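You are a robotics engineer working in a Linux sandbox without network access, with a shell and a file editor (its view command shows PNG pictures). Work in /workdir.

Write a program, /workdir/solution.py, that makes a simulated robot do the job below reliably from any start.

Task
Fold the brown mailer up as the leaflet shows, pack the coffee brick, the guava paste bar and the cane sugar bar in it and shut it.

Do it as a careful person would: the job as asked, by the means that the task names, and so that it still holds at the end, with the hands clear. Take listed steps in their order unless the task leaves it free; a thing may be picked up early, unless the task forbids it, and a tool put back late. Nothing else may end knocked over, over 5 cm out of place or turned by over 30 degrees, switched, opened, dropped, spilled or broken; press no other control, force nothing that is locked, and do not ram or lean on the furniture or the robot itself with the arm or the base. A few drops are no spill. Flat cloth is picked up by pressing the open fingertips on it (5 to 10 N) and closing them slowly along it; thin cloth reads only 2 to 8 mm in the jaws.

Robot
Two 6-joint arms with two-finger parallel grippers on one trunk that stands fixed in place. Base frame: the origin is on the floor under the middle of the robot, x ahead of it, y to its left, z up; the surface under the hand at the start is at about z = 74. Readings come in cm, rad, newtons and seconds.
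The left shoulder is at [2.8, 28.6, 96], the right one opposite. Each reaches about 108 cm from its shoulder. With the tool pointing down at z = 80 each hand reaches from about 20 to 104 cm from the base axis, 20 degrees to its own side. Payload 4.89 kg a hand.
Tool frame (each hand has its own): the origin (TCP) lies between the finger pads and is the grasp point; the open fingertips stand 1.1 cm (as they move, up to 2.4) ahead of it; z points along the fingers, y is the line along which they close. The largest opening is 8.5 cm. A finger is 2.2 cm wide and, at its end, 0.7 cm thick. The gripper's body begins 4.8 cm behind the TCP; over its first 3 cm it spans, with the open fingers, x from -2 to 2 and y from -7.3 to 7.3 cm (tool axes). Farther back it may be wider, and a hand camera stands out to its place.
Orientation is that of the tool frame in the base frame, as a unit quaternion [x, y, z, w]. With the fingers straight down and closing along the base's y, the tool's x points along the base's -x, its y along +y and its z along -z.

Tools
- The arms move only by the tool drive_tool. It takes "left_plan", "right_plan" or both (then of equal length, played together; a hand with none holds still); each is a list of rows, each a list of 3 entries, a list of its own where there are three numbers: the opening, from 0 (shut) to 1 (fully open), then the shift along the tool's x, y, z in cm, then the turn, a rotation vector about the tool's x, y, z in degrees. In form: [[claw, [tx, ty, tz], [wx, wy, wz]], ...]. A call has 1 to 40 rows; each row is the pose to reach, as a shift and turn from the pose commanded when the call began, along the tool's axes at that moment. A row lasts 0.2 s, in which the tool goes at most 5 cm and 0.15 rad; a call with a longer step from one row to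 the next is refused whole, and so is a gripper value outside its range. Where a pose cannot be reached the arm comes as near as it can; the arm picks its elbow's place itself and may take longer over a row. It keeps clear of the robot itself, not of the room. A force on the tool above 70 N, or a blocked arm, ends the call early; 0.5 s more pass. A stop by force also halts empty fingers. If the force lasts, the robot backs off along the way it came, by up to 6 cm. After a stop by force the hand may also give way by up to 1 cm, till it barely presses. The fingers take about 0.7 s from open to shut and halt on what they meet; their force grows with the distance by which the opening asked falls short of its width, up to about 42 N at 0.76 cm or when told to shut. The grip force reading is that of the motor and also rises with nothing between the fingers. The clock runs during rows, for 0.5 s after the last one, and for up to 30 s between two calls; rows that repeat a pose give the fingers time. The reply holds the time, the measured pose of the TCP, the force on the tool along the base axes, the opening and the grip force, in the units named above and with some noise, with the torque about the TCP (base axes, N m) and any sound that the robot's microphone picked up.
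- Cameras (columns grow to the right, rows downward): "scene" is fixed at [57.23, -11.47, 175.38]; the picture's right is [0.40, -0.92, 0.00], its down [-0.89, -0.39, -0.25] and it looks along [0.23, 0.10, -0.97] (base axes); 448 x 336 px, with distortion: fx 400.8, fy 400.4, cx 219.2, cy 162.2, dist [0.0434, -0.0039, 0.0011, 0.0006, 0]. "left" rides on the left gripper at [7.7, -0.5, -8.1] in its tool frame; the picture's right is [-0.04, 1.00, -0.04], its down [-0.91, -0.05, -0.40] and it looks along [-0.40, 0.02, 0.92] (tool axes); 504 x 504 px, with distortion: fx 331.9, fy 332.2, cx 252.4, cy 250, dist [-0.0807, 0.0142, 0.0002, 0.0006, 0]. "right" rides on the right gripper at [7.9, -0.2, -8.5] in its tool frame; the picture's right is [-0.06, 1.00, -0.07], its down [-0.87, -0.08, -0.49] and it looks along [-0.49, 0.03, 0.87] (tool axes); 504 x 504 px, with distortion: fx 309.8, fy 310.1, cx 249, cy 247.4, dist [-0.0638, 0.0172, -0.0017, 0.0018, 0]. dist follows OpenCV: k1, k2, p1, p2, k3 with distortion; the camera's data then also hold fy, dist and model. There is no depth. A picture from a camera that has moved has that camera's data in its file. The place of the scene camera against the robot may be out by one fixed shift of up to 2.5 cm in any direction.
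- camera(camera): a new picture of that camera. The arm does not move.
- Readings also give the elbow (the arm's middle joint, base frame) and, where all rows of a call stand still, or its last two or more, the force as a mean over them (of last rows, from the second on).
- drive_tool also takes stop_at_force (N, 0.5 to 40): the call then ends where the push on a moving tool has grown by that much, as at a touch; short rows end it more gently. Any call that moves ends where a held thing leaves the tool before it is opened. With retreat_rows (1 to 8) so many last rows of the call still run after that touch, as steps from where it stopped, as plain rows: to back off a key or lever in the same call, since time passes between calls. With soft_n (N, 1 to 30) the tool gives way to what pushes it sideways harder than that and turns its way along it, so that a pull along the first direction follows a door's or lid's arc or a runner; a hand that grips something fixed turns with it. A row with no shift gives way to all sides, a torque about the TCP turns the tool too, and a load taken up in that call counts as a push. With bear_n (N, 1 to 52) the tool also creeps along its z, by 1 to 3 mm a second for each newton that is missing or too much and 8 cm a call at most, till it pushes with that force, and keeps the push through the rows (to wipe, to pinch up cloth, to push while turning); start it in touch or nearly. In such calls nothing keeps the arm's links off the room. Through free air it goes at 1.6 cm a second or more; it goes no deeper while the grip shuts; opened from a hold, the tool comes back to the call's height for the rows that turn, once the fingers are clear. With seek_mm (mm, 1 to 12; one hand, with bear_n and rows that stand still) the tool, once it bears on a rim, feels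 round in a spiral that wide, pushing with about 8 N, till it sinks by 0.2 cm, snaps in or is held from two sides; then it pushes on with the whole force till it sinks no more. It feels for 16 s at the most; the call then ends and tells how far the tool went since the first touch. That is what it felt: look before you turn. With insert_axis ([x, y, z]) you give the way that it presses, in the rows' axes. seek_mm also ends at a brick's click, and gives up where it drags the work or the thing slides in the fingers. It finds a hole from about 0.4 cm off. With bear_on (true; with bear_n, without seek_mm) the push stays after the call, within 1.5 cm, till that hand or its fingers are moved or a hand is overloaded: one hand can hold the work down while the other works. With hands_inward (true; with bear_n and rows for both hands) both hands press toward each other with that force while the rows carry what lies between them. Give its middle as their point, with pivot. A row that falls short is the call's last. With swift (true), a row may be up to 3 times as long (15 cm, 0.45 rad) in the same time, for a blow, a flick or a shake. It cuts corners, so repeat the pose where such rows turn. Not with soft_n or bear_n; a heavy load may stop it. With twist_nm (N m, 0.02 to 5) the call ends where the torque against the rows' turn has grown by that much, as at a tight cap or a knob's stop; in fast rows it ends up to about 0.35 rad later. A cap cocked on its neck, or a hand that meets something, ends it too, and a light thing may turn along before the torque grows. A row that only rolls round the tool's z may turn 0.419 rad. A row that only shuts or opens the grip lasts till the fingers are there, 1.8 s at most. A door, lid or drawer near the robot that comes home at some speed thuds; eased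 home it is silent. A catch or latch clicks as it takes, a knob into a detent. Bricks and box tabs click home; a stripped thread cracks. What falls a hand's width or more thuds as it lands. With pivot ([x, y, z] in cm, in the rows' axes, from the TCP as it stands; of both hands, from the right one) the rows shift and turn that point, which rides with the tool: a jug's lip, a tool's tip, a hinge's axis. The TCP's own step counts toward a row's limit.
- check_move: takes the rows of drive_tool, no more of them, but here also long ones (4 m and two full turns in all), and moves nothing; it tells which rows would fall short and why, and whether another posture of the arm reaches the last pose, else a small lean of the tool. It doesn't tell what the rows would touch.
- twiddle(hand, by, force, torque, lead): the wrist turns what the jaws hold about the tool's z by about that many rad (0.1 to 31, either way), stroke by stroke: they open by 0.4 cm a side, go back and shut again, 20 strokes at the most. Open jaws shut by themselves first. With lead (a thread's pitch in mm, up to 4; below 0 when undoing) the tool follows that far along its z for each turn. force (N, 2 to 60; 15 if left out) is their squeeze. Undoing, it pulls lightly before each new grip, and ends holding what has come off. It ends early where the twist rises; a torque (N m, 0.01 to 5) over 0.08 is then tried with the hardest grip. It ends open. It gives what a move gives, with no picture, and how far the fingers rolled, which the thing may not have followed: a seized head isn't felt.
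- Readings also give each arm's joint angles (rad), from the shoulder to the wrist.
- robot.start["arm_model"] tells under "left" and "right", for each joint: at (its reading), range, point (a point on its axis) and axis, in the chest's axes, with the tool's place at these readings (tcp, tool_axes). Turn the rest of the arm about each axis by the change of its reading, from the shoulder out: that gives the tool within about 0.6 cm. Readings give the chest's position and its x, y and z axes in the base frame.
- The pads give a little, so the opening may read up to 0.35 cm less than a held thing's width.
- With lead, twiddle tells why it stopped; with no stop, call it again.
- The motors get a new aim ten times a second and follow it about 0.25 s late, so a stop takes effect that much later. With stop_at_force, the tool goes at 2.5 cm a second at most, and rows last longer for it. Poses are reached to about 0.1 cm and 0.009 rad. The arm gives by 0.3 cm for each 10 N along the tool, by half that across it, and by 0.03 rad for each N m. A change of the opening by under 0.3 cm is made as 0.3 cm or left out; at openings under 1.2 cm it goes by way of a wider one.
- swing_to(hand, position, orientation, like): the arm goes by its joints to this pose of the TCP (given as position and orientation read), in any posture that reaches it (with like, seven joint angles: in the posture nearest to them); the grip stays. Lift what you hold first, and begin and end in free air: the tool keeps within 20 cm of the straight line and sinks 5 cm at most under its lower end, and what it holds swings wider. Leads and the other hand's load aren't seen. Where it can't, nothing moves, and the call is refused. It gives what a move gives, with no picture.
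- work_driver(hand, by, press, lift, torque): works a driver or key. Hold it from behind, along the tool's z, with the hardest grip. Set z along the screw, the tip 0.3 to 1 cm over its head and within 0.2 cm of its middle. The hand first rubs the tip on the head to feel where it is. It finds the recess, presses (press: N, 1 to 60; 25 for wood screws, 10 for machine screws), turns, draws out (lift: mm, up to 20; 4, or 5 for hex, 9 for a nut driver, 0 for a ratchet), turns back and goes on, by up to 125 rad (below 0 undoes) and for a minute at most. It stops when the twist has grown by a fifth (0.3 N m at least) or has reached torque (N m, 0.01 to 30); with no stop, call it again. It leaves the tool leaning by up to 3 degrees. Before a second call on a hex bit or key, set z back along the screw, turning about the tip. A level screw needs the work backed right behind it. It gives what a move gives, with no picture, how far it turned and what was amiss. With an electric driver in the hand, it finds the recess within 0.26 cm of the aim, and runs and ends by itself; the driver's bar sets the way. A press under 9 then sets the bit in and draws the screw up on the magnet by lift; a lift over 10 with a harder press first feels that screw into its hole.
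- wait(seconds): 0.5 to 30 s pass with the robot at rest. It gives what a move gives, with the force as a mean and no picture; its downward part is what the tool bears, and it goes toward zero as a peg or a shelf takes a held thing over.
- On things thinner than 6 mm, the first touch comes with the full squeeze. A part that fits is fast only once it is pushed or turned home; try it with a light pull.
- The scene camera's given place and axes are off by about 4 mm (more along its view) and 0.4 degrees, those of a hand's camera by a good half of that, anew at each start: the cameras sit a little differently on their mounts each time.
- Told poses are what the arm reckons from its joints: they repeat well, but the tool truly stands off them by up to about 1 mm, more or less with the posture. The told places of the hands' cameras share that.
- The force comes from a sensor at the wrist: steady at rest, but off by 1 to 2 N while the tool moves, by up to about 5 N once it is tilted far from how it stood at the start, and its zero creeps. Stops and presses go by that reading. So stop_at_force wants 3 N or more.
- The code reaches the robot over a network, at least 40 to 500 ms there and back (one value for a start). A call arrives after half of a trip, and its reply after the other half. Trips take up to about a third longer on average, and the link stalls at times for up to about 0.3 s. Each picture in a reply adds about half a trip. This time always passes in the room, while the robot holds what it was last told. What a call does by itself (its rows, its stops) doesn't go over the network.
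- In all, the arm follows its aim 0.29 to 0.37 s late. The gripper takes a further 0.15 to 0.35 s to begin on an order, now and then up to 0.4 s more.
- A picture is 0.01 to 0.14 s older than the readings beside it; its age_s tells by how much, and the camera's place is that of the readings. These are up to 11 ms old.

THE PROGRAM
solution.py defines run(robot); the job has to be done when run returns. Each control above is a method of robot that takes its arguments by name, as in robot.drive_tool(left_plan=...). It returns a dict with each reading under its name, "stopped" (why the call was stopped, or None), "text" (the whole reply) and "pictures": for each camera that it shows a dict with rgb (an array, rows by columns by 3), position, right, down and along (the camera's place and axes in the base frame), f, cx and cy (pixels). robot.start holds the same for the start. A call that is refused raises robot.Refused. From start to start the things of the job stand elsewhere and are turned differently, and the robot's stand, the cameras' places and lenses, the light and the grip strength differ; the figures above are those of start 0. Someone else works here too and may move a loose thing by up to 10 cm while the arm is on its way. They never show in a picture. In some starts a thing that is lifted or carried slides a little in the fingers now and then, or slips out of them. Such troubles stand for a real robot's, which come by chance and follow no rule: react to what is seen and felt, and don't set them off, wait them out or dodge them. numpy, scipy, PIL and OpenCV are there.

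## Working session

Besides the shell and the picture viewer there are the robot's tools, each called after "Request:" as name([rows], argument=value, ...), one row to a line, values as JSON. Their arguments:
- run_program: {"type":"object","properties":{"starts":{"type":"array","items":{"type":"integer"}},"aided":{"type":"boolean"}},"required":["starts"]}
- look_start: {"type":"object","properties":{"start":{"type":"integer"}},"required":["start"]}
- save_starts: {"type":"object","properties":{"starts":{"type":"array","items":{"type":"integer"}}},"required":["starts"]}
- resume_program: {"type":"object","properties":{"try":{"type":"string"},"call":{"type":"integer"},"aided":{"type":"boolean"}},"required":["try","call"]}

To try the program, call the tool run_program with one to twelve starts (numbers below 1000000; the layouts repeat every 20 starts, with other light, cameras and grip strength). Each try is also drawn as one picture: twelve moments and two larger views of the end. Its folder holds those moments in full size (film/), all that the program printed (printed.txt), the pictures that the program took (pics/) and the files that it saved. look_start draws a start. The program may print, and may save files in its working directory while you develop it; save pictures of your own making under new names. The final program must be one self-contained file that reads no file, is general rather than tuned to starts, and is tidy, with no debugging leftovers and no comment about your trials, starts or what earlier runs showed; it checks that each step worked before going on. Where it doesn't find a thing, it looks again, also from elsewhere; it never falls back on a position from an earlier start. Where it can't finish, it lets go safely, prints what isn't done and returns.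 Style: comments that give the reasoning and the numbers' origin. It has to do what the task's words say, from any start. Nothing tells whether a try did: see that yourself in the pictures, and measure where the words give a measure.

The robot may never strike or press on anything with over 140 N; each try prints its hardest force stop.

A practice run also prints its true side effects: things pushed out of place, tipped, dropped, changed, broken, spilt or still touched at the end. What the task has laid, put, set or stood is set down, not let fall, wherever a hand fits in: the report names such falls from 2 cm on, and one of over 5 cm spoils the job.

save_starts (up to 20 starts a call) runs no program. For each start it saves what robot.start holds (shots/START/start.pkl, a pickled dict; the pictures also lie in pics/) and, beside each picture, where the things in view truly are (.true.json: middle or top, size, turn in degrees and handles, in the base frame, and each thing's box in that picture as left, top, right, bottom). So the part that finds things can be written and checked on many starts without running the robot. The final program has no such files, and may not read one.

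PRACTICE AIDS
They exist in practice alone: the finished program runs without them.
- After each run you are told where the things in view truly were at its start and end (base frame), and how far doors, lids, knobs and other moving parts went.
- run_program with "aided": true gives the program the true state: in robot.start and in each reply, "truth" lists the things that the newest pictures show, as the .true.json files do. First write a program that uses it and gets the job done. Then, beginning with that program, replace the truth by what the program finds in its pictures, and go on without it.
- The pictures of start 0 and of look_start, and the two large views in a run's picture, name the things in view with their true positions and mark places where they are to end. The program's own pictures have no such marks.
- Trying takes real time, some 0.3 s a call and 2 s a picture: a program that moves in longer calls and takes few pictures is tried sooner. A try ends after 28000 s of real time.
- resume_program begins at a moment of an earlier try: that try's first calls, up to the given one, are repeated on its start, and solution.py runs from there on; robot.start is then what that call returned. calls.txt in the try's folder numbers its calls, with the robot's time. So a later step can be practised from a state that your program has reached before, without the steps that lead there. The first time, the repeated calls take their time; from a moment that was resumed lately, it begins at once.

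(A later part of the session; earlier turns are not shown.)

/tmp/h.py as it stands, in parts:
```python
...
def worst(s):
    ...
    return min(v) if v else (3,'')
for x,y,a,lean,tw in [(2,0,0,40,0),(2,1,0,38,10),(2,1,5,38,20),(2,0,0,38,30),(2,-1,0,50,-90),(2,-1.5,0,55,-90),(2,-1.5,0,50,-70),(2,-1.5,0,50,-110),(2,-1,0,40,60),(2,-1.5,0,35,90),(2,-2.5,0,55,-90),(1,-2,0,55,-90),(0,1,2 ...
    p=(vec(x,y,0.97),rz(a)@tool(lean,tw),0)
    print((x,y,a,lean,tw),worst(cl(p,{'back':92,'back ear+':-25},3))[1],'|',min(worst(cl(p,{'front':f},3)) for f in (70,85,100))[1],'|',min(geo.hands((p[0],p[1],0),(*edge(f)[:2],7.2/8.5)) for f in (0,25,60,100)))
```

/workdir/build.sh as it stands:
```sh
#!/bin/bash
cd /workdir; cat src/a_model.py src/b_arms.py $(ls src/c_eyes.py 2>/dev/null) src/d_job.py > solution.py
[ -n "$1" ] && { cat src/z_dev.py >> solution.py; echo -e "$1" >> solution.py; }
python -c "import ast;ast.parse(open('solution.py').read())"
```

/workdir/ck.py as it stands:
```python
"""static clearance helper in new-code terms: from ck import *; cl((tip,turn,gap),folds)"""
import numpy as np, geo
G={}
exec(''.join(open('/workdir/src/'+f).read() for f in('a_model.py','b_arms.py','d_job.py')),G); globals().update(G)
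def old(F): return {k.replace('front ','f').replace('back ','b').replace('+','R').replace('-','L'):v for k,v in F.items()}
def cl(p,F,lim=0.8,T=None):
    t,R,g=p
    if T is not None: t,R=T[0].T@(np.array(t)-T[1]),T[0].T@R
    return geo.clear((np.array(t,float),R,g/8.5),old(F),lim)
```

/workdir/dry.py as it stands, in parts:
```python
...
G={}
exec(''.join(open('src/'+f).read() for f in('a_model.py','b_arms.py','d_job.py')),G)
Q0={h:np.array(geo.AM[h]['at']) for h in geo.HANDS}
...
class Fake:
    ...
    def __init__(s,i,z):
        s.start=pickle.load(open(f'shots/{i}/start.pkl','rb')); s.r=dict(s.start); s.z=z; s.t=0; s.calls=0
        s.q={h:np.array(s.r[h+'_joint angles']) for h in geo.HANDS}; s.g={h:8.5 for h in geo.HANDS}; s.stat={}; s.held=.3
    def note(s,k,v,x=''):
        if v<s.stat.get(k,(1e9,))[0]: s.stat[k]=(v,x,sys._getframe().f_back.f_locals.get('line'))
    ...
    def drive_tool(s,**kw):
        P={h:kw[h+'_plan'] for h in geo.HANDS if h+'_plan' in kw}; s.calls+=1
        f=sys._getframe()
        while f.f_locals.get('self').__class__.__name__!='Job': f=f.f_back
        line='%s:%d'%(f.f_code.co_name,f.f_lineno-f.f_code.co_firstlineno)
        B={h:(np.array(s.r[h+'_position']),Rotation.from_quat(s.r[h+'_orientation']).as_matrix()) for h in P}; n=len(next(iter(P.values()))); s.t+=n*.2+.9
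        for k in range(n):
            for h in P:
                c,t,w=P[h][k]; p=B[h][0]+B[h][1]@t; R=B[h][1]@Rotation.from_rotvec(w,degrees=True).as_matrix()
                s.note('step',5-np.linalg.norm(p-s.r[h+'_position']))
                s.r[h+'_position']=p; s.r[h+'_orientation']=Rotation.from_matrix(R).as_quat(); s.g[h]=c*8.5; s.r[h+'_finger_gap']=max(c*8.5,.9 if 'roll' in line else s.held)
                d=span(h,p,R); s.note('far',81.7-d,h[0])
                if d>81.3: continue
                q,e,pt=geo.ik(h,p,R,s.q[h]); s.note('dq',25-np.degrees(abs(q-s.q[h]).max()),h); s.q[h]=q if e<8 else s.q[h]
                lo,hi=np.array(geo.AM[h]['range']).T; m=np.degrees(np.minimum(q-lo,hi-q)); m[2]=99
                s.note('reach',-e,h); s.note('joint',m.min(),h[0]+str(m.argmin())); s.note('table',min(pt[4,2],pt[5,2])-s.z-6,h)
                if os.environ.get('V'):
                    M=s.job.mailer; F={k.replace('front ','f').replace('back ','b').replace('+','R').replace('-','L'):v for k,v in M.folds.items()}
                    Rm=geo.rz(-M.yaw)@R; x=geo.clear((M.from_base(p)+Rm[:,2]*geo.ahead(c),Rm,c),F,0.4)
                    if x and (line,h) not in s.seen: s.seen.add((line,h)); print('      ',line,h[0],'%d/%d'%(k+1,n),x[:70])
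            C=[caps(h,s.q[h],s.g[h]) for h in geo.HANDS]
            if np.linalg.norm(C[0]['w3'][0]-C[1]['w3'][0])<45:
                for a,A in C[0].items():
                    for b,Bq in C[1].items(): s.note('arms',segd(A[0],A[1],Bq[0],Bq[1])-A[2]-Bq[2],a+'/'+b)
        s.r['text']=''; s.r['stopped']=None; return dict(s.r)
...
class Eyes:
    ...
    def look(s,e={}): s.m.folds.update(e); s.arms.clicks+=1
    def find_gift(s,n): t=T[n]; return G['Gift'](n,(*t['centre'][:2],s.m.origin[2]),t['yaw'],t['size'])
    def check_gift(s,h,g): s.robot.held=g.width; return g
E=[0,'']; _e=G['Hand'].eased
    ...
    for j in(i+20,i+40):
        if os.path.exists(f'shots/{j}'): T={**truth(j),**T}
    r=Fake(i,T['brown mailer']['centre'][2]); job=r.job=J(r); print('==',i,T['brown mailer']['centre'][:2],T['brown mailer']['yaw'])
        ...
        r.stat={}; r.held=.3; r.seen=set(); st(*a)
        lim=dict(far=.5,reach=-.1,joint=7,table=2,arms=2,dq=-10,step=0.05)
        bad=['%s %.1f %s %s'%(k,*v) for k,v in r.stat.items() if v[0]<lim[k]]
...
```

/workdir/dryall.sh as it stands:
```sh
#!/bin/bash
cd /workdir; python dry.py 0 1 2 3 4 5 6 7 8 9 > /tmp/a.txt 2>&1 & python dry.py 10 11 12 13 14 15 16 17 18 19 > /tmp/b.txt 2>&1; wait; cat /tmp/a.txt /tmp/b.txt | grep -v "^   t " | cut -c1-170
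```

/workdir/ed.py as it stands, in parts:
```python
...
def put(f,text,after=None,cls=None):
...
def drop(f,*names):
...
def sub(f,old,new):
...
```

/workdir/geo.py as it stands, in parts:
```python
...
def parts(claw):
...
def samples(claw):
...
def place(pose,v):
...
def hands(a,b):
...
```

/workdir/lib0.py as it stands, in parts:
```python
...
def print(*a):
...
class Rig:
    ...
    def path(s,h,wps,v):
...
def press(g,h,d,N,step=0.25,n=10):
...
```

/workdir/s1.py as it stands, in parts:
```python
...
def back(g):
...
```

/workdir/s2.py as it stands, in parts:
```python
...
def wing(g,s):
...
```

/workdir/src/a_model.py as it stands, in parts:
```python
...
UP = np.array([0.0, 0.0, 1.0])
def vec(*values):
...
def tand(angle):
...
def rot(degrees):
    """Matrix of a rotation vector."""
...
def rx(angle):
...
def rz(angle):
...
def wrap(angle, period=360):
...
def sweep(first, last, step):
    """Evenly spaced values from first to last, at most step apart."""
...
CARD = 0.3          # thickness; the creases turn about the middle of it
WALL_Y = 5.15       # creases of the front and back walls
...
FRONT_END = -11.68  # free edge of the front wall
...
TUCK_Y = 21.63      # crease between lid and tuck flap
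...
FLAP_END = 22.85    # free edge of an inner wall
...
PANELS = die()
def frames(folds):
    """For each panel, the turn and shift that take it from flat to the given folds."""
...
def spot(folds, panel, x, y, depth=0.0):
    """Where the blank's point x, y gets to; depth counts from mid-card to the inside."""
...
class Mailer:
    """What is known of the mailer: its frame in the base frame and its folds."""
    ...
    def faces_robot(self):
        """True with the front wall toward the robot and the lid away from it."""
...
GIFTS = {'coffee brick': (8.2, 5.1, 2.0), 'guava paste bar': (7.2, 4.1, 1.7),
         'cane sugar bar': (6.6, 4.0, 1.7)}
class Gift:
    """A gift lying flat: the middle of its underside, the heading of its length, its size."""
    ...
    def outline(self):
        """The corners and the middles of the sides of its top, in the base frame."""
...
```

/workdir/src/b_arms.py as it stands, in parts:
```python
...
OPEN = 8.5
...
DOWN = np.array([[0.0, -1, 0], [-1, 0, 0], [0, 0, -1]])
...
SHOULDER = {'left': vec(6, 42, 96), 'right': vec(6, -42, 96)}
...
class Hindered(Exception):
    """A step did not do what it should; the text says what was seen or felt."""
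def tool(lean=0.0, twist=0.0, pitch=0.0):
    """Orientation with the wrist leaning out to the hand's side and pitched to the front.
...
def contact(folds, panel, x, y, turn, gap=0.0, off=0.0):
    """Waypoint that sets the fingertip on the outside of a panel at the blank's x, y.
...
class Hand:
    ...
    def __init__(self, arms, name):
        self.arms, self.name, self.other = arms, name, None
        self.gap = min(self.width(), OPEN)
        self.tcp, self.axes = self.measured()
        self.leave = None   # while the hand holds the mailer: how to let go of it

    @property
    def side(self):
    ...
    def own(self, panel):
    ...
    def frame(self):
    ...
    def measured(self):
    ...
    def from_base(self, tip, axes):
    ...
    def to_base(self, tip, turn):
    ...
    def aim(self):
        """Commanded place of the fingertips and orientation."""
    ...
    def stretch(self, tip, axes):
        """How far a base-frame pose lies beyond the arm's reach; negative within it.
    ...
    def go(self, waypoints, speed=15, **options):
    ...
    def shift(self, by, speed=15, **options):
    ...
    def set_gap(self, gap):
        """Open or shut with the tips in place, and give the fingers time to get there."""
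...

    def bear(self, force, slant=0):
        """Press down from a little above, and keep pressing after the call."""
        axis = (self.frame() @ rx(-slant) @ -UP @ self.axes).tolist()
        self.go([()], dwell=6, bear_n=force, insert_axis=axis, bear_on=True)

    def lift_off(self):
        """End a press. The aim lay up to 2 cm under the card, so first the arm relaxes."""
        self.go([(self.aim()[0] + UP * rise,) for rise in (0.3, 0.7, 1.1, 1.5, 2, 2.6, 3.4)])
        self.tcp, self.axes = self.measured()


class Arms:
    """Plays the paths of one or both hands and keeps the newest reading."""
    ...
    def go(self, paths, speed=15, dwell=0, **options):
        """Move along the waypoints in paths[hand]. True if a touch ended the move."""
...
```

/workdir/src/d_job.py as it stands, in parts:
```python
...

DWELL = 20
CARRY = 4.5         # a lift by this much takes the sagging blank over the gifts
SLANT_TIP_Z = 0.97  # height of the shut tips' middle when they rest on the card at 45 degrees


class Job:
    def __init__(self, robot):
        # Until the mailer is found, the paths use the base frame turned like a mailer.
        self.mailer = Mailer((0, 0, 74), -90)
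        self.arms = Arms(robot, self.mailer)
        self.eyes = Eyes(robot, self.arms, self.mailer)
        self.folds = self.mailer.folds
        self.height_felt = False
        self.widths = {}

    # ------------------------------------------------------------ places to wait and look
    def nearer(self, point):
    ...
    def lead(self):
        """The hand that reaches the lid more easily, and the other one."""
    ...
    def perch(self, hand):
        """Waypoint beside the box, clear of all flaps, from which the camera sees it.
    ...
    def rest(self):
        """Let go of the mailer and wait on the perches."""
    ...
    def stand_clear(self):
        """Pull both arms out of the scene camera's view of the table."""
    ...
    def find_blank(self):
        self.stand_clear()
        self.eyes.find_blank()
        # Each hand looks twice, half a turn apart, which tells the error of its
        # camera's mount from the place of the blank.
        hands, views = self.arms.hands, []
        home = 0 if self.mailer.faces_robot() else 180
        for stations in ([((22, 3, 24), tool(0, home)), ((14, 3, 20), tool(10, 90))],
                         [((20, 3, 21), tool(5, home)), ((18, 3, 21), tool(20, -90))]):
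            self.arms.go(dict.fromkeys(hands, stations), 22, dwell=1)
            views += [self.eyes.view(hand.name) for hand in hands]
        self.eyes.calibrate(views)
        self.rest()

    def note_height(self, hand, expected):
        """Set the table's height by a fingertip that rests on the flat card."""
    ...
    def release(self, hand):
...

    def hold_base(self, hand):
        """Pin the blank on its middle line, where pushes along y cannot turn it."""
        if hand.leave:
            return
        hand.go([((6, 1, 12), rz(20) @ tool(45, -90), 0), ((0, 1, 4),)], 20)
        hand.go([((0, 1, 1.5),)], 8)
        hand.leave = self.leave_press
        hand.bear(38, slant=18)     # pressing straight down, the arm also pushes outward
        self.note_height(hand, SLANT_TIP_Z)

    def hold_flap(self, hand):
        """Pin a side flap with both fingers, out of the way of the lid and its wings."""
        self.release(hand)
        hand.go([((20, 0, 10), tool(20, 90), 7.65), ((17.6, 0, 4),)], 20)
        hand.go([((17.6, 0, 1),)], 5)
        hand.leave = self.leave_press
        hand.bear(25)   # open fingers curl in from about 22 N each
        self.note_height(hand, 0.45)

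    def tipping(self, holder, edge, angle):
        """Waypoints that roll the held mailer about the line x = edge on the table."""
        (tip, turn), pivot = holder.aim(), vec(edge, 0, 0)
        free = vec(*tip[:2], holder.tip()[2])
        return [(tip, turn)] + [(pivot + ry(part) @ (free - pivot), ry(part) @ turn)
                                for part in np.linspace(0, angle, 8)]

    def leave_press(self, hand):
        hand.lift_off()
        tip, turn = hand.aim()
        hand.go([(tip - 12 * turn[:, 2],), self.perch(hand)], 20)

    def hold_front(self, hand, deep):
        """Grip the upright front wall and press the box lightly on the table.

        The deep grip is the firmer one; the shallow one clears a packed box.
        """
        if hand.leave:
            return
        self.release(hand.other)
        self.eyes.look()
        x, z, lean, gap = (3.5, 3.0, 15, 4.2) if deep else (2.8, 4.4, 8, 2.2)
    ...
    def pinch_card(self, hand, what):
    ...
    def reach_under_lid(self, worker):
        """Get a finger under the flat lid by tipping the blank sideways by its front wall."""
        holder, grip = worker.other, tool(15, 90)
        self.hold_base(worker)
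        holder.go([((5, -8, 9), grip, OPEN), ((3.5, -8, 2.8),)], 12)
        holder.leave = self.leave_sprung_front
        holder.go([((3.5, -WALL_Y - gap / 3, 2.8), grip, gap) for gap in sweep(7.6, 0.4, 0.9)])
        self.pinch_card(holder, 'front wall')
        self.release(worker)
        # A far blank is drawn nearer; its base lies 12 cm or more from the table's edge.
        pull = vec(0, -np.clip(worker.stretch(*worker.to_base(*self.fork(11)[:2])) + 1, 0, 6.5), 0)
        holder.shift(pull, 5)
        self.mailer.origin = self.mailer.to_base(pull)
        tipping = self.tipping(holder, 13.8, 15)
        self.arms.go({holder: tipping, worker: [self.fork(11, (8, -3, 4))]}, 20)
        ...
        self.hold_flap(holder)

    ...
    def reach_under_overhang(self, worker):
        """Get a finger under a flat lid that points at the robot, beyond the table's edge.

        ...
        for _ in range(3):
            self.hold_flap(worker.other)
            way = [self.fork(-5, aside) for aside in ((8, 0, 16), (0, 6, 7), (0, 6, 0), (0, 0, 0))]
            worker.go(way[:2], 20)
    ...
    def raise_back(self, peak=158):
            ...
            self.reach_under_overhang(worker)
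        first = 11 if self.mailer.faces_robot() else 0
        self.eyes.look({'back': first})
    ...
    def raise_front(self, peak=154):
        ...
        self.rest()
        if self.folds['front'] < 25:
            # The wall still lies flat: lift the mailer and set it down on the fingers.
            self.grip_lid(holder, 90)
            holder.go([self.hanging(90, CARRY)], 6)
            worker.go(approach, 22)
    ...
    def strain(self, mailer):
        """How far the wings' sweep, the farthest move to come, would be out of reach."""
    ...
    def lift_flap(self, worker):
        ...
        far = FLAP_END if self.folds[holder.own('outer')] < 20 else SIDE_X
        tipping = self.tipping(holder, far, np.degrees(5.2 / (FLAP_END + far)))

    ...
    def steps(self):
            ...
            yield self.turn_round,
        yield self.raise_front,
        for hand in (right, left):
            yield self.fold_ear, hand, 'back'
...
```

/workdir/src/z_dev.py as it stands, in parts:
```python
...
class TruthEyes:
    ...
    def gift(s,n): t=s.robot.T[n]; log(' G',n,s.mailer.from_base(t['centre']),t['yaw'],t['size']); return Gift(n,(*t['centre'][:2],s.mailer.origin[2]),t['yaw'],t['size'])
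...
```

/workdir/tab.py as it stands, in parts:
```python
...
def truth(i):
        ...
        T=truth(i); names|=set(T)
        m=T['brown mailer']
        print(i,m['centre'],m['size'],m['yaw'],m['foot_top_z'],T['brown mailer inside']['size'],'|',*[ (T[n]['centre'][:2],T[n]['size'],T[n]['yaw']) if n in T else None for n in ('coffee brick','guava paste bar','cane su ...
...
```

```bash
cd /workdir && cat > /tmp/g.py <<'E'
import sys,os; sys.path.insert(0,'/workdir')
from ck import *
from tab import truth
import cv2
ims=[]
for i in range(20):
    T=truth(i)
    for j in(i+20,i+40):
        if os.path.exists(f'shots/{j}'): T={**truth(j),**T}
    t=T['brown mailer']; m=Mailer(t['centre'],t['yaw']); im=np.full((250,300,3),255,np.uint8)
    P=lambda p:(np.array(p)[...,:2]*(3,-3)+(150,125)).astype(np.int32)
    for n,p in PANELS.items(): cv2.polylines(im,[P(p[3])],True,(60,120,170))
    for n,c in zip(GIFTS,[(0,0,0),(0,0,255),(0,200,220)]):
        if n in T: g=Gift(n,T[n]['centre'],T[n]['yaw'],T[n]['size']); cv2.fillPoly(im,[P(m.from_base(g.outline()))],c)
    for h in SHOULDER.values():
        q=m.from_base(h); cv2.line(im,tuple(map(int,P(q*35/np.hypot(*q[:2])))),tuple(map(int,P(q))),(255,0,0))
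    cv2.putText(im,'%d x%.0f y%.0f %.0f'%(i,*t['centre'][:2],t['yaw']),(3,14),0,.5,(0,0,0)); cv2.rectangle(im,(0,0),(299,249),(0,0,0)); ims.append(im)
cv2.imwrite('v/a.png',np.vstack([np.hstack(ims[r*5:r*5+5]) for r in range(4)]))
E
python /tmp/g.py
```

```text
(no output)
```

View /workdir/v/a.png

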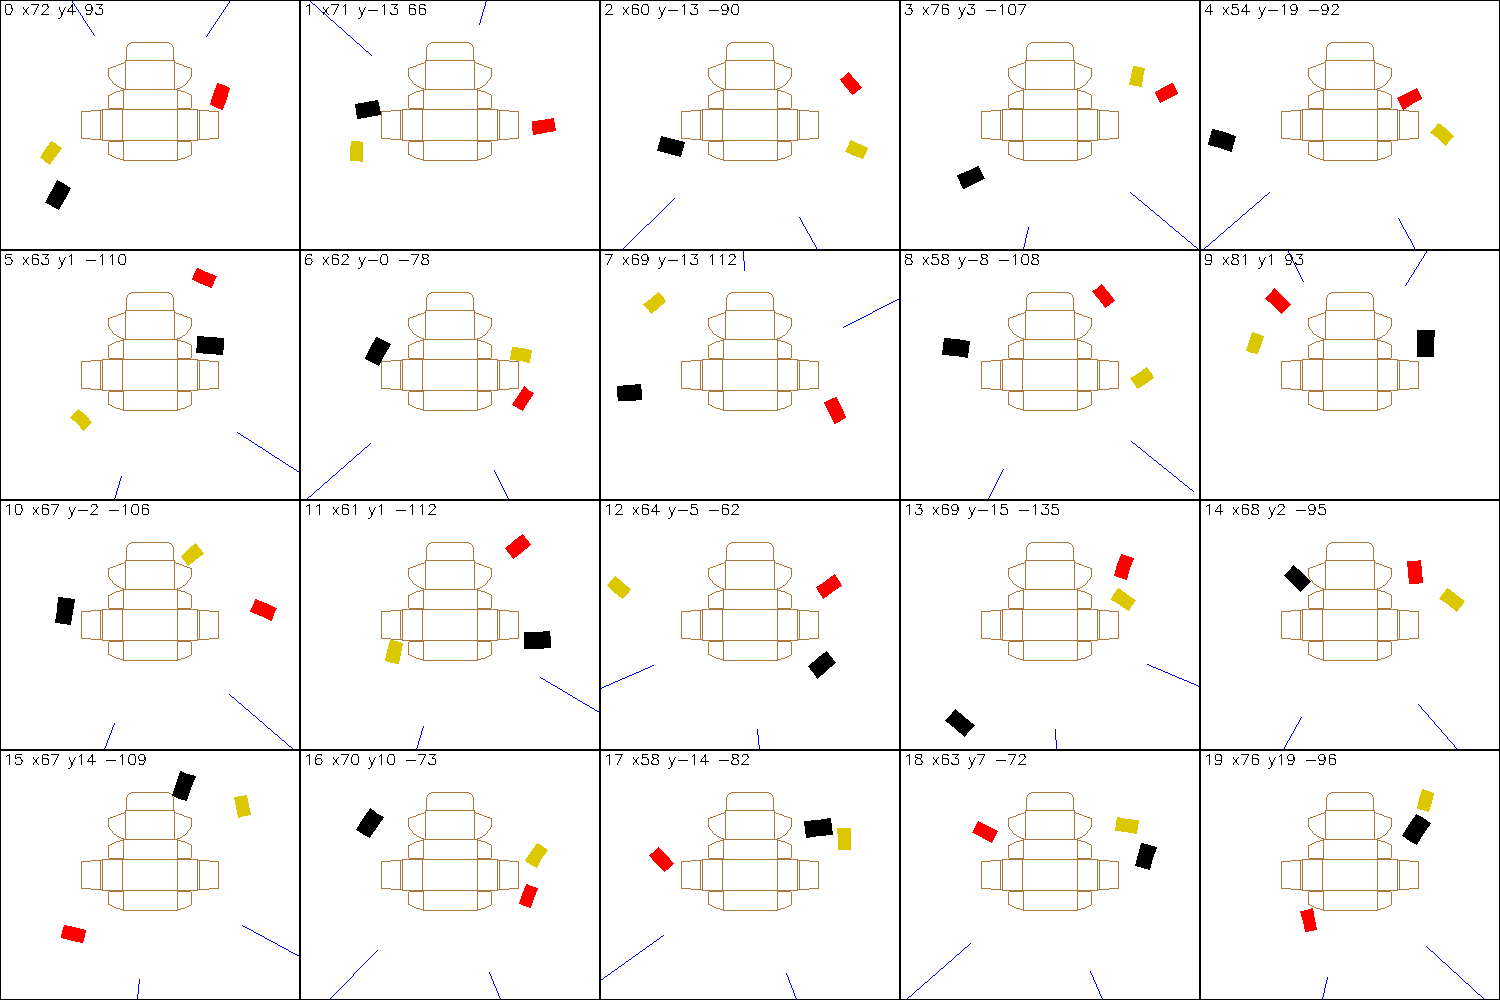

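```bash
cd /workdir
cat > /tmp/h2.py <<'E'
exec(open('/tmp/h.py').read().split('for x,y,a')[0])
def edge(angle):
    roll = np.interp(angle,(0,23,60,100),(0,35,35,50))
    depth = np.interp(angle, (10, 65, 100), (0, 0.6, 1.4))
    point = spot({'front': angle}, 'front', 0, FRONT_END + depth, 0.1)
    corner = tool(pitch=roll) @ vec(0.7, 0, 0.4) + rx(roll - 14) @ vec(0, -0.4, 0)
    return point + corner, tool(pitch=roll),7.2
R=[]
for x,y,a,lean,tw in itertools.product((1.5,),(-0.5,0.5,1.5),(-4,-9),(36,42),(10,20)):
    p=(vec(x,y,0.97),rz(a)@tool(lean,tw),0)
    A=worst(cl(p,{'back':92,'back ear+':-25},3)); B=min(worst(cl(p,{'front':f},3)) for f in (70,95)); C=min(geo.hands((p[0],p[1],0),(*edge(f)[:2],7.2/8.5)) for f in (0,65,95))
    R.append((min(A[0],B[0],C[0]-.8),(x,y,a,lean,tw),A[1],B[1],C))
for r in sorted(R)[::-1][:6]: print(r)
E
python /tmp/h2.py
```

```text
(0.46, (1.5, -0.5, -4, 42, 20), 'wr3/wingR:1.77', 'cam/fearR:0.46', (1.5, 'spr+', 'pad-'))
(0.09999999999999998, (1.5, 0.5, -4, 36, 20), 'wr3/wingR:0.65', 'cam/fearR:0.58', (0.9, 'cam', 'cou-'))
(0.08, (1.5, 0.5, -4, 42, 20), 'wr3/wingR:0.77', 'cam/fearR:0.08', (1.5, 'cam', 'cou-'))
(0.0, (1.5, -0.5, -4, 36, 20), 'wr3/wingR:1.64', 'body/front:1.05', (0.8, 'cam', 'cou-'))
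(-0.10000000000000009, (1.5, 0.5, -9, 42, 20), 'body/wingR:1.56', 'cam/fearR:0.16', (0.7, 'cam', 'cou-'))
(-0.30000000000000004, (1.5, -0.5, -9, 42, 20), 'cou-/base:2.05', 'body/front:0.07', (0.5, 'cam', 'cou-'))
```

```bash
cd /workdir && cat > /tmp/f.py <<'E'
import sys; sys.path.insert(0,'/workdir')
from ck import *
def fork(angle,aside=(0,0,0),lean=52,deep=2.3):
    turn, gap = tool(lean), OPEN
    edge = spot({'back': angle}, 'tuck', 7.75, 23.4, -CARD / 2)
    return edge + turn @ vec(-1.1, gap / 2, deep) + aside, turn, gap
def T(ax,ang,piv=(22.85,4.55,0)):
    R=rot(rz(ax)@vec(0,ang,0)); p=vec(*piv); return R,p-R@p
for lean,a in((52,10),(55,11)):
  print('lean',lean,a,'low',min(geo.place((*fork(a,lean=lean)[:2],1),v)[:,2].min() for n,v in geo.parts(1).items() if n[:3] in('cou','spr')).round(2))
  for nm,t in(('32/18',T(32,18)),('24/17',T(24,17)),('24/15',T(24,15)),('sag',T(40,15,(13.8,19,0)))):
    print(' ',nm,'edge z %.1f wing %.1f'%((t[0]@vec(-7.75,23.4,0)+t[1])[2],(t[0]@vec(-13.8,19,0)+t[1])[2]))
    M=np.diag([-1,1,1.]); tm=(M@t[0]@M,M@t[1])
    for s in((8,-1,3),(4,0,.5),(2,0,.25),(0,0,0)):
        x=cl(fork(a,s,lean),{},1.2,tm); x=' '.join(v for v in x.split() if 'table' not in v)
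        if x: print('     ',s,x[:90])
E
python /tmp/f.py
```

```text
lean 52 10 low 2.32
  32/18 edge z 4.9 wing 7.2
      (0, 0, 0) cam/wingR:0.75 body/wingR:1.14
  24/17 edge z 5.9 wing 8.1
      (0, 0, 0) cam/wingR:0.27 body/wingR:1.07
  24/15 edge z 5.3 wing 7.1
      (0, 0, 0) cam/wingR:0.98
  sag edge z 3.5 wing 5.5
      (0, 0, 0) pad-/tuck:0.33 fol-/tuck:0.90 fol-/lid:1.14 pad-/lid:1.17
lean 55 11 low 2.44
  32/18 edge z 4.9 wing 7.2
      (0, 0, 0) cam/wingR:0.99 body/wingR:1.18
  24/17 edge z 5.9 wing 8.1
      (0, 0, 0) cam/wingR:0.49 body/wingR:1.11
  24/15 edge z 5.3 wing 7.1
      (0, 0, 0) cam/wingR:1.15
  sag edge z 3.5 wing 5.5
      (2, 0, 0.25) pad-/tuck:0.97
      (0, 0, 0) pad-/tuck:0.11 fol-/tuck:0.68 fol-/lid:0.99 pad-/lid:1.12
```

```bash
cd /workdir && cat > /tmp/e.py <<'E'
import sys; sys.path.insert(0,'/workdir')
from ed import *
put('b_arms.py','''
    def bear(self, force, slant=0):
        """Press down from a little above, and keep pressing after the call."""
        self.bearing = rx(-slant) @ -UP
        axis = (self.frame() @ self.bearing @ self.axes).tolist()
        self.go([()], dwell=6, bear_n=force, insert_axis=axis, bear_on=True)

    def lift_off(self):
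        """End a press. The aim lay up to 2 cm under the card, so first the arm relaxes."""
        self.go([(self.aim()[0] - self.bearing * rise,) for rise in (0.3, 0.7, 1.1, 1.5, 2, 2.6, 3.4)])
        self.tcp, self.axes = self.measured()
''')
sub('b_arms.py',"        self.leave = None   # while the hand holds the mailer: how to let go of it\n","        self.leave = None   # while the hand holds the mailer: how to let go of it\n        self.bearing = -UP\n")
sub('d_job.py',"DWELL = 20\n","")
sub('d_job.py',"SLANT_TIP_Z = 0.97  # height of the shut tips' middle when they rest on the card at 45 degrees\n","")
put('a_model.py','''
    def room(self, points, back):
        """How far points stay off the open blank, which reaches to y = back."""
        x, y, _ = self.from_base(points).T
        flaps = np.maximum(abs(x) - FLAP_END - 1, abs(y) - 5.3)
        return np.minimum(flaps, np.max([abs(x) - 14, -14 - y, y - back], axis=0)).min()
''',after='faces_robot')
drop('d_job.py','leave_sprung_front')
put('d_job.py','''
    def hold_base(self, hand):
        """Pin the middle of the base, with the hand between the front and back walls."""
        self.release(hand)
        hand.go([((13, -1, 14), rz(-4) @ tool(40, 22), 0), ((3.5, 0, 4),)], 20)
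        hand.go([((1.5, 0, 1.3),)], 8)
        hand.leave = self.leave_press
        # Pressing straight down, the arm would also push away from the robot.
        hand.bear(38, slant=16 if self.mailer.faces_robot() else -12)
        self.note_height(hand, 0.8)

    def tipping(self, holder, pivot, swing):
        """Waypoints that roll the held mailer about a point on the table."""
        (tip, turn), pivot = holder.aim(), vec(*pivot, 0)
        free = vec(*tip[:2], holder.tip()[2])
        return [(tip, turn)] + [(pivot + rot(swing * part) @ (free - pivot), rot(swing * part) @ turn)
                                for part in np.linspace(0, 1, 8)]

    def crease_front(self):
        """Lift the front wall off the table by its edge and break its crease.

        No finger gets under flat card. The open fingertips stand on the table, push
        on the edge and carry it up by friction, rolling so that it cannot slip off.
        """
        holder, worker = self.lead()
        self.eyes.look()
        self.hold_base(holder)
        y = FRONT_END - 1.6
        worker.go([((16, -11, 14), DOWN, 7.2), ((6, y - 3, 9),), ((0, y, 5),), ((0, y, 2.5),)], 20)
        worker.go([((0, y, 0.3),)], 8)
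        self.nestle(worker)

        def edge(angle):
            roll = min(1.5 * angle, 35)
            depth = np.interp(angle, (10, 65, 100), (0, 0.6, 1.4))
            point = spot({'front': angle}, 'front', 0, FRONT_END + depth, 0.1)
            turn = tool(pitch=roll + max(angle - 60, 0) * 0.4)
            return point + turn @ vec(0.7, 0, 0.4) + rx(roll - 14) @ vec(0, -0.4, 0), turn

        preload = worker.aim()[0] - edge(0)[0]
        angles = [0.5, 1.5, 3, 5, 7.5, *sweep(10, 90, 5), *sweep(80, 50, 10)]
        worker.go([(point + preload, turn) for point, turn in map(edge, angles)], 8)
        worker.go([((0, -13, 4.5),), ((3, -13, 10),), ((16, -11, 14),)])
        self.rest()
        self.eyes.look({'front': 46})
        if self.folds['front'] < 35:
            raise Hindered('the front wall did not come up')

    def nestle(self, hand):
        """Feel into the corner: 3 N down on the table and 21 N against the card's edge."""
        zero = hand.force()
        for _ in range(16):
            force, tip = hand.force() - zero, hand.aim()[0]
            down = force[2]
            push = -force[1] - 0.4 * max(down, 0)   # less the friction on the table
            room = tip[2] + 0.3                     # the table may end before the card does
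            if (room < 0.01 or down > 1) and down < 7 and abs(push - 21) < 3:
                return
            sink = min(np.clip((3 - down) * 0.03 + 0.1 * (down < 0.7), -0.15, 0.2), room)
            on = np.clip((21 - push) * 0.014 + 0.2 * (push < 1.5), -0.1, 0.4)
            hand.shift(vec(0, on if room < 0.01 or down > 0.7 else 0, -sink))
        raise Hindered('the fingers found no purchase on the front edge')

    def fork(self, angle, aside=(0, 0, 0), shut=0.0):
        """Waypoint with the tuck flap's side edge lying on the lower of the open fingers.

        With the lid past upright the fingers can shut and stand up behind it.
        """
        lean, twist = (53, 0) if self.mailer.faces_robot() else (50, 179)
        turn, gap = tool(lean + (20 - lean) * shut), OPEN * (1 - shut)
        edge = spot({'back': angle}, 'tuck', 7.75, 23.4, -CARD / 2)
        tip = edge + turn @ vec(-1.1, gap / 2, 2.3) + shut * vec(-1.5, 1.65, 0) + aside
        return tip, turn @ rz(-twist), gap

    def draw_near(self, holder):
        """Slide a far blank, by its held front wall, till the other hand reaches the lid.

        The base lies 12 cm or more from the table's edge, so it may come 6.5 cm nearer.
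        """
        worker, corners = holder.other, self.gift_corners()
        tip, axes = worker.to_base(*self.fork(10)[:2])

        def cost(way):
            room = Mailer(self.mailer.origin + way, self.mailer.yaw).room(corners, TUCK_Y)
            return 3 * max(0, worker.stretch(tip + way, axes) + 1) + np.linalg.norm(way) - min(room, 0)

        way = min((vec(x, y, 0) for x in sweep(0, -6.5, 0.5) for y in range(-6, 7)), key=cost)
        if worker.stretch(tip, axes) > -0.5:
            holder.shift(way @ holder.frame(), 5)
            self.mailer.origin += way

    def reach_under_lid(self, worker):
        """Get a finger under the flat lid by tipping the blank by its sprung front wall.

        Gripped beyond its middle, the blank rests on the holder's side by its own weight.
        It rolls about the line from that side flap's corner toward that wing's corner.
        """
        holder = worker.other
        grip, turn = spot(self.folds, 'front', -4.5, -8.0), tool(8, 90, 90 - self.folds['front'])
        holder.go([((14, -12, 14), turn, 3.6), ((0, -14, 11),), (grip - 6 * turn[:, 2],)], 20)
        holder.go([(grip,)], 8)
        holder.leave = self.leave_sprung_front
        self.pinch_card(holder, 'front wall')
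        self.draw_near(holder)
        tipping = self.tipping(holder, (FLAP_END, 4.55), rz(26) @ vec(0, 16, 0))
        self.arms.go({holder: tipping, worker: [self.fork(10, (12, -3, 12))]}, 20)
        worker.go([self.fork(10, (8, 0, 3)), self.fork(10, (4, 0, 0.5)), self.fork(10)], 10)
        holder.go(tipping[::-1], 5)
        self.release(holder)

    def leave_sprung_front(self, hand):
        hand.set_gap(3.6)
        tip, turn = hand.aim()
        hand.go([(tip - 6 * turn[:, 2],), ((0, -14, 11),), ((14, -12, 14),), self.perch(hand)], 20)

    def overbend(self, hand, wall, peak, goal):
        """Press a wall on to the peak angle, where the fingertips are at the goal.

        From 138 degrees its ears meet the side flaps and have to be bent back, which
        takes some 30 N. Slanted by 20 degrees, that push slips neither on the wall nor
        the blank on the table. The ears give way slowly, so the hand eases off again.
        """
        inward, zero = (-1 if wall == 'back' else 1), hand.force()
        normal, held = frames({wall: peak})[wall][0][:, 2], 0
        for _ in range(20):
            short, (_, across, down) = (goal - hand.tip()) @ normal, hand.force() - zero
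            held += short < 0.08
            if held > 2:
                return
            sink = np.clip(1.3 * short, -0.3, 0.5 if down < 36 else 0)
            steer = np.clip((tand(20) * down + inward * across) * 0.025, -0.3, 0.3)
            hand.shift(vec(0, inward * (0.5 * sink + steer), -sink), 4, dwell=4 * (down > 15))

    def raise_back(self, peak=159):
        worker, holder = self.lead()
        if self.mailer.faces_robot():
            self.reach_under_lid(worker)
            self.eyes.look({'back': 8})
            self.hold_base(holder)
        else:
            self.reach_under_overhang(worker)
        # The fresh crease breaks only with the base pinned. For the rest of the way
        # that hand is in the lid's path, so it moves over while the lid is at rest.
        first = 10 if self.mailer.faces_robot() else 0
        worker.go([self.fork(angle) for angle in (*sweep(first, 85, 5), *sweep(78, 42, 7))])
        self.release(holder)
        self.eyes.look({'back': 42})
        if self.folds['back'] < 30:
            raise Hindered('the lid did not come up')
        self.hold_flap(holder)

        def on_wall(angle):
            return contact({'back': angle}, 'back', 0, 10.7, turn)

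        # The long lever raises the wall; then the finger slides down onto the wall
        # itself, since the lid's crease would break before the ears gave way.
        turn = tool(0, 90, -15)
        slide = [contact({'back': 125, 'lid': 3}, 'lid', 4, 21, turn),
                 contact({'back': 128, 'lid': 3}, 'lid', 0, 12, turn), on_wall(134)]
        worker.go([self.fork(angle, shut=np.interp(angle, (95, 125), (0, 1)))
                   for angle in (*sweep(45, 95, 5), *sweep(98, 125, 3))])
        worker.go(slide, 10)
        self.overbend(worker, 'back', peak, on_wall(peak)[0])
        worker.go([on_wall(150), on_wall(142), *slide[::-1],
                   *(self.fork(angle, shut=1) for angle in sweep(125, 80, 7)),
                   self.fork(80, (14, 0, 0), 1), self.perch(worker)])
        self.eyes.look({'back': 92, 'back ear+': -32, 'back ear-': -32})
        if self.folds['back'] < 78:
            raise Hindered('the back wall does not stand')

    def raise_front(self, peak=158):
        holder, worker = self.lead()

        def at(angle):
            pitch = np.interp(angle, (70, 130), (45, 8))
            return contact({'front': angle}, 'front', 0, -10.4, tool(pitch=pitch), 7.2,
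                           off=1.2 * tand(max(0, 90 - pitch - angle)))

        self.rest()
        self.eyes.look({'front': self.folds['front']})
        self.hold_flap(holder)
        worker.go([((16, -11, 14), DOWN, 7.2), ((3, -16, 9), tool(pitch=35)),
                   ((0, -15, 3.2), tool(pitch=45))], 22)
        worker.go([at(angle) for angle in sweep(30, 134, 8)], 12)
        self.overbend(worker, 'front', peak, at(peak)[0])
        worker.go([*map(at, sweep(150, 70, 10)), ((3, -13, 9),), ((16, -11, 14),),
                   self.perch(worker)], 20)
        self.rest()
        self.eyes.look({'front': 90, 'back': self.folds['back'], 'front ear+': -30, 'front ear-': -30})
        if self.folds['front'] < 74:
            raise Hindered('the front wall does not stand')

    def gift_corners(self):
        return np.vstack([gift.outline() for gift in self.gifts.values()])

    def good_place(self):
        """The nearest place, front toward the robot, that is in reach and clear of the gifts.

        The base lies 12 cm or more from the table's edge, so it may come 3 cm nearer.
        """
        corners, first = self.gift_corners(), wrap(self.mailer.yaw + 90, 180) - 90

        def cost(place):
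            return (10 * max(0, 1.5 - place.room(corners, 14)) + 2 * max(0, self.strain(place) + 1)
                    + np.linalg.norm(place.origin - self.mailer.origin) / 4
                    + abs(place.yaw - first) / 60 + abs(place.yaw + 90) / 40)

        return min((Mailer(self.mailer.origin + (x, y, 0), yaw) for x in (-3, 0, 3)
                    for y in range(-10, 11, 2) for yaw in range(-115, -60, 5)), key=cost)

    def fold_ear(self, worker, wall):
        """Sweep an ear far in.

        The push is low and rises a little on the way: if it tipped the ear's wall
        inward, the ear's corner would dip into the slot in the base and catch there.
        """
        self.hold_front(worker.other, deep=True)
        sign, ear = (1 if wall == 'back' else -1), wall + ' ear'

        def at(angle, aside=(0, 0, 0)):
            # At the back the hand pitches forward to pass under the lid's wing.
            turn = tool(np.interp(angle, (40, 80), (50, 45)), 0,
                        np.interp(angle, (-20, 40), (0, 15)) * (sign > 0))
            height = np.interp(angle, (10, 55, 115, 165), (2.2, 1.1, 1.8, 1.3))
            tip = contact({'front': 90, 'back': 88, ear + '+': angle}, ear + '+', 12.7,
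                          sign * (WALL_Y + height), turn)[0]
            return tip + vec(*aside) * (1, sign, 1), turn, 0

        worker.go([at(-45, (9, 2, 7)), at(-45, (3, 2, 2.5))], 20)
        worker.go([at(-45, (-1.2, 1.9, 0)), *map(at, sweep(-40, 165, 10))], 8, dwell=1)
        worker.go([*map(at, sweep(155, 60, 10)), at(60, (6, 0, 5.5)), self.perch(worker)], 20)
        self.eyes.look({worker.own(ear): 85, 'back': self.folds['back']})
        if self.folds[worker.own(ear)] < 65:
            raise Hindered(f'a {ear} did not stay in')
''')
sub('d_job.py',"            self.hold_flap(worker.other)\n            way","            self.hold_base(worker.other)\n            way")
sub('d_job.py',"        self.eyes.find_blank()\n","        self.eyes.find_blank()\n        self.gifts = {name: self.eyes.find_gift(name) for name in GIFTS}\n")
sub('d_job.py',"        self.widths = {}\n","        self.gifts, self.widths = {}, {}\n")
sub('d_job.py',"""        self.stand_clear()
        self.eyes.look({'back': self.folds['back']})
        place, hand""","""        self.stand_clear()
        self.eyes.look({'back': self.folds['back']})
        self.gifts = {name: self.eyes.find_gift(name) for name in GIFTS}
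        place, hand""")
sub('d_job.py',"        yield self.raise_front,\n","        if self.folds['front'] < 25:\n            yield self.crease_front,\n        yield self.raise_front,\n")
E
python /tmp/e.py && python - <<'E'
s=open('/workdir/dry.py').read()
s=s.replace("                if os.environ.get('V'):\n                    M=","""                if p[2]-s.z<9 and not line.startswith(('pick','pack')):
                    W=None
                    for gn,g in s.job.gifts.items():
                        if gn in s.gone or np.linalg.norm(g.foot-p)>20: continue
                        if W is None: W=np.vstack([v for n,v in geo.samples(round(c,1)).items() if n[:2]!='wr'])@R.T+p; W=W[W[:,2]<s.z+3.5]
                        if len(W): L=(W-g.foot)@geo.rz(g.yaw); s.note('gift',np.max([abs(L[:,0])-g.size[0]/2,abs(L[:,1])-g.size[1]/2,L[:,2]-g.size[2]],0).min(),gn[:4])
                if os.environ.get('V'):
                    M=""")
s=s.replace("s.stat={}; s.held=.3\n    def note","s.stat={}; s.held=.3; s.gone=set()\n    def note").replace("s.robot.held=g.width; return g","s.robot.held=g.width; s.robot.gone.add(g.name); return g").replace("step=0.05)","step=0.05,gift=.3)")
open('/workdir/dry.py','w').write(s)
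E
time ./dryall.sh
```

```text
== 0 [72.2, 4.4] 93.0
   turn_round | (array([72.,  4., 74.]), -95)
Traceback (most recent call last):
  File "/workdir/dry.py", line 88, in <module>
    r.stat={}; r.held=.3; r.seen=set(); st(*a)
                                        ~~^^^^
  File "<string>", line 933, in fold_side
  File "<string>", line 881, in lift_flap
  File "<string>", line 511, in tipping
TypeError: Value after * must be an iterable, not float
== 10 [67.2, -2.5] -106.0
   raise_back | gift 0.1 cane reach_under_lid:15
Traceback (most recent call last):
  File "/workdir/dry.py", line 88, in <module>
    r.stat={}; r.held=.3; r.seen=set(); st(*a)
                                        ~~^^^^
  File "<string>", line 933, in fold_side
  File "<string>", line 881, in lift_flap
  File "<string>", line 511, in tipping
TypeError: Value after * must be an iterable, not float
real	0m3.439s
user	0m5.271s
sys	0m0.244s
```

```bash
cd /workdir && python - <<'E'
from ed import *
sub('d_job.py',"self.tipping(holder, far, np.degrees(5.2 / (FLAP_END + far)))","self.tipping(holder, (far, 0), vec(0, np.degrees(5.2 / (FLAP_END + far)), 0))")
E
time ./dryall.sh
```

```text
== 0 [72.2, 4.4] 93.0
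   turn_round | (array([72.,  4., 74.]), -95)
   pack coffee brick -1 | ease 9 right pick:21
== 1 [70.7, -12.6] 66.0
   raise_back | reach -2.9 left hold_base:3 | joint 0.0 l6 hold_base:3
   turn_round | (array([ 71., -13.,  74.]), -90)
== 2 [59.9, -13.2] -90.0
== 3 [76.0, 3.3] -107.0
== 4 [54.1, -19.0] -92.0
== 5 [63.3, 1.0] -110.0
== 6 [61.7, -0.2] -78.0
== 7 [69.3, -12.7] 112.0
   raise_back | reach -13.0 right hold_base:3 | joint 0.0 r6 hold_base:3
   turn_round | (array([ 69., -13.,  74.]), -90)
== 8 [57.6, -8.5] -108.0
== 9 [81.4, 0.7] 93.0
   turn_round | (array([81.,  1., 74.]), -90) | ease 12 left turn_round:24
   shut_lid left | ease 12 left shut_lid:24
== 10 [67.2, -2.5] -106.0
   raise_back | gift 0.1 cane reach_under_lid:15
== 11 [61.2, 0.7] -112.0
== 12 [63.9, -5.4] -62.0
== 13 [69.3, -15.3] -135.0
   find_blank | ease 15 left find_blank:10
   turn_round | (array([ 69., -15.,  75.]), -90) | ease 7 left leave_press:3
== 14 [68.0, 2.1] -95.0
== 15 [67.2, 14.1] -109.0
   raise_back | gift -0.0 coff reach_under_lid:15
   pack coffee brick -1 | ease 9 right pick:21
== 16 [70.1, 9.6] -73.0
== 17 [58.0, -13.9] -82.0
   raise_back | joint 4.0 r3 leave_sprung_front:3
   raise_front | joint 6.3 r3 raise_front:15
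== 18 [63.3, 7.0] -72.0
== 19 [75.8, 18.9] -96.0
   pack coffee brick -1 | ease 8 right pick:21
   pack cane sugar bar 0 | ease 8 right pick:21
real	0m35.228s
user	1m8.850s
sys	0m0.242s
```

```bash
cd /workdir && python - <<'E'
from ed import *
put('d_job.py','''
    def hold_base(self, hand):
        """Pin the middle of the base, with the hand clear of the rising walls.

        The press is slanted, since the arm by itself also pushes away from the robot.
        """
        y, turn, slant = ((0, rz(-4) @ tool(40, 22), 16) if self.mailer.faces_robot()
                          else (-2, rz(-10) @ tool(50, -90), -12))
        self.release(hand)
        hand.go([((13, y - 1, 14), turn, 0), ((3.5, y, 4),)], 20)
        hand.go([((1.5, y, 1.4),)], 8)
        hand.leave = self.leave_press
        hand.bear(38, slant)
        self.note_height(hand, CARD + 0.06 + standoff(turn, UP) + 0.4 * turn[2, 2])
''')
put('b_arms.py','''
def standoff(turn, normal):
    """Reach of the shut tips along a normal: a block of 2.2 x 1.4 cm, rounded by 0.4 cm."""
    return 0.4 + 0.7 * abs(normal @ turn[:, 0]) + 0.3 * abs(normal @ turn[:, 1])


def contact(folds, panel, x, y, turn, gap=0.0, off=0.0):
    """Waypoint that sets the fingertip on the outside of a panel at the blank's x, y."""
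    out = -frames(folds)[panel][0][:, 2]
    centre = spot(folds, panel, x, y, -CARD / 2) + out * (off + standoff(turn, out))
    return centre + 0.4 * turn[:, 2], turn, gap
''',after='ahead')
s=open('src/d_job.py').read().replace("fork(10","fork(11").replace("first = 10 if","first = 11 if").replace("(53, 0) if","(52, 0) if").replace("vec(0, 16, 0))","vec(0, 17, 0))")
open('src/d_job.py','w').write(s)
E
python dry.py 0 1 7 9 10 15 19; V=1 python dry.py 1 | head -40 | cut -c1-150; ./build.sh "TRUTH=True\nFINE={'lift_flap':8,'roll_flap':10,'fold_ear':8}"
```

```text
== 0 [72.2, 4.4] 93.0
   turn_round | (array([72.,  4., 74.]), -95)
   pack coffee brick -1 | ease 9 right pick:21
   t 591 calls 202
== 1 [70.7, -12.6] 66.0
   turn_round | (array([ 71., -13.,  74.]), -90)
   t 594 calls 202
== 7 [69.3, -12.7] 112.0
   turn_round | (array([ 69., -13.,  74.]), -90)
   t 590 calls 202
== 9 [81.4, 0.7] 93.0
   turn_round | (array([81.,  1., 74.]), -90) | ease 12 left turn_round:24
   shut_lid left | ease 12 left shut_lid:24
   t 589 calls 202
== 10 [67.2, -2.5] -106.0
   raise_back | gift 0.3 cane reach_under_lid:15
   t 591 calls 199
== 15 [67.2, 14.1] -109.0
   raise_back | gift 0.1 coff reach_under_lid:15
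   pack coffee brick -1 | ease 9 right pick:21
   t 594 calls 199
== 19 [75.8, 18.9] -96.0
   pack coffee brick -1 | ease 8 right pick:21
   pack cane sugar bar 0 | ease 8 right pick:21
   t 594 calls 200
== 1 [70.7, -12.6] 66.0
   find_blank | 
       hold_base:9 l 3/3 pad+/base:0.26 pad-/base:0.26
       hold_base:11 l 1/7 pad+/base:0.26 pad-/base:0.26
       reach_under_overhang:9 r 2/5 pad-/table:-1.32 fol-/table:-0.23 cou-/table:0.01
       raise_back:11 r 1/25 pad-/table:-2.07 fol-/table:-0.98 cou-/table:-0.73 pad-/tuck:0.01 spr-
       hold_flap:4 l 3/3 pad-/innerR:0.32 pad+/innerR:0.32
       hold_flap:6 l 1/7 pad-/innerR:0.32 pad+/innerR:0.32
       raise_back:26 r 1/21 pad-/tuck:-0.76 fol-/tuck:0.01
   raise_back | 
       pinch_card:1 r 7/12 pad-/tuck:0.01
       turn_round:21 r 1/4 pad-/tuck:-0.16 fol-/tuck:-0.07
       leave_lid:1 r 1/12 pad-/tuck:-0.46 fol-/tuck:0.05
   turn_round | (array([ 71., -13.,  74.]), -90)
       crease_front:11 l 2/2 pad+/table:0.31 pad-/table:0.31
       crease_front:12 l 1/1 pad+/front:-0.20 pad-/front:-0.20 pad+/table:0.01 pad-/table:0.01
       crease_front:23 l 1/28 pad+/front:-0.21 pad-/front:-0.21 pad+/table:0.03 pad-/table:0.03
   crease_front | 
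       hold_flap:4 r 3/3 pad+/innerR:0.32 pad-/innerR:0.32
       hold_flap:6 r 1/7 pad+/innerR:0.32 pad-/innerR:0.32
       raise_front:13 l 3/16 pad+/table:0.38 pad-/table:0.38
       raise_front:15 l 9/24 pad-/front:-0.21 pad+/front:-0.21 fol+/front:0.03 fol-/front:0.03
   raise_front | 
       pinch_card:1 l 4/8 pad+/front:0.28 pad-/front:0.28
       hold_front:16 l 1/1 pad+/front:-0.15 pad-/front:-0.15 spr+/front:-0.00 spr-/front:0.00 fol
       fold_ear:19 r 5/28 spr+/bearR:-0.08 spr-/bearR:0.22 fol+/bearR:0.25 fol-/bearR:0.27
       fold_ear:20 r 1/17 pad-/base:0.29
   fold_ear right back | 
       fold_ear:19 r 5/28 spr+/fearR:-0.02 spr-/fearR:0.17
       fold_ear:20 r 3/17 spr+/bearR:0.33
   fold_ear right front | 
       leave_front:2 l 1/6 pad+/front:0.23 pad-/front:0.23 spr+/front:0.38 spr-/front:0.38
       pinch_card:1 r 4/8 pad-/front:0.28 pad+/front:0.28
       hold_front:16 r 1/1 pad-/front:-0.15 pad+/front:-0.15 spr-/front:-0.00 spr+/front:0.00 fol
       fold_ear:19 l 5/28 spr-/bearL:-0.08 spr+/bearL:0.22 fol-/bearL:0.25 fol+/bearL:0.27
       fold_ear:20 l 1/17 pad+/base:0.29
   fold_ear left back | 
       fold_ear:19 l 5/28 spr-/fearL:-0.02 spr+/fearL:0.17
       fold_ear:20 l 3/17 spr-/bearL:0.33
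   fold_ear left front | 
```

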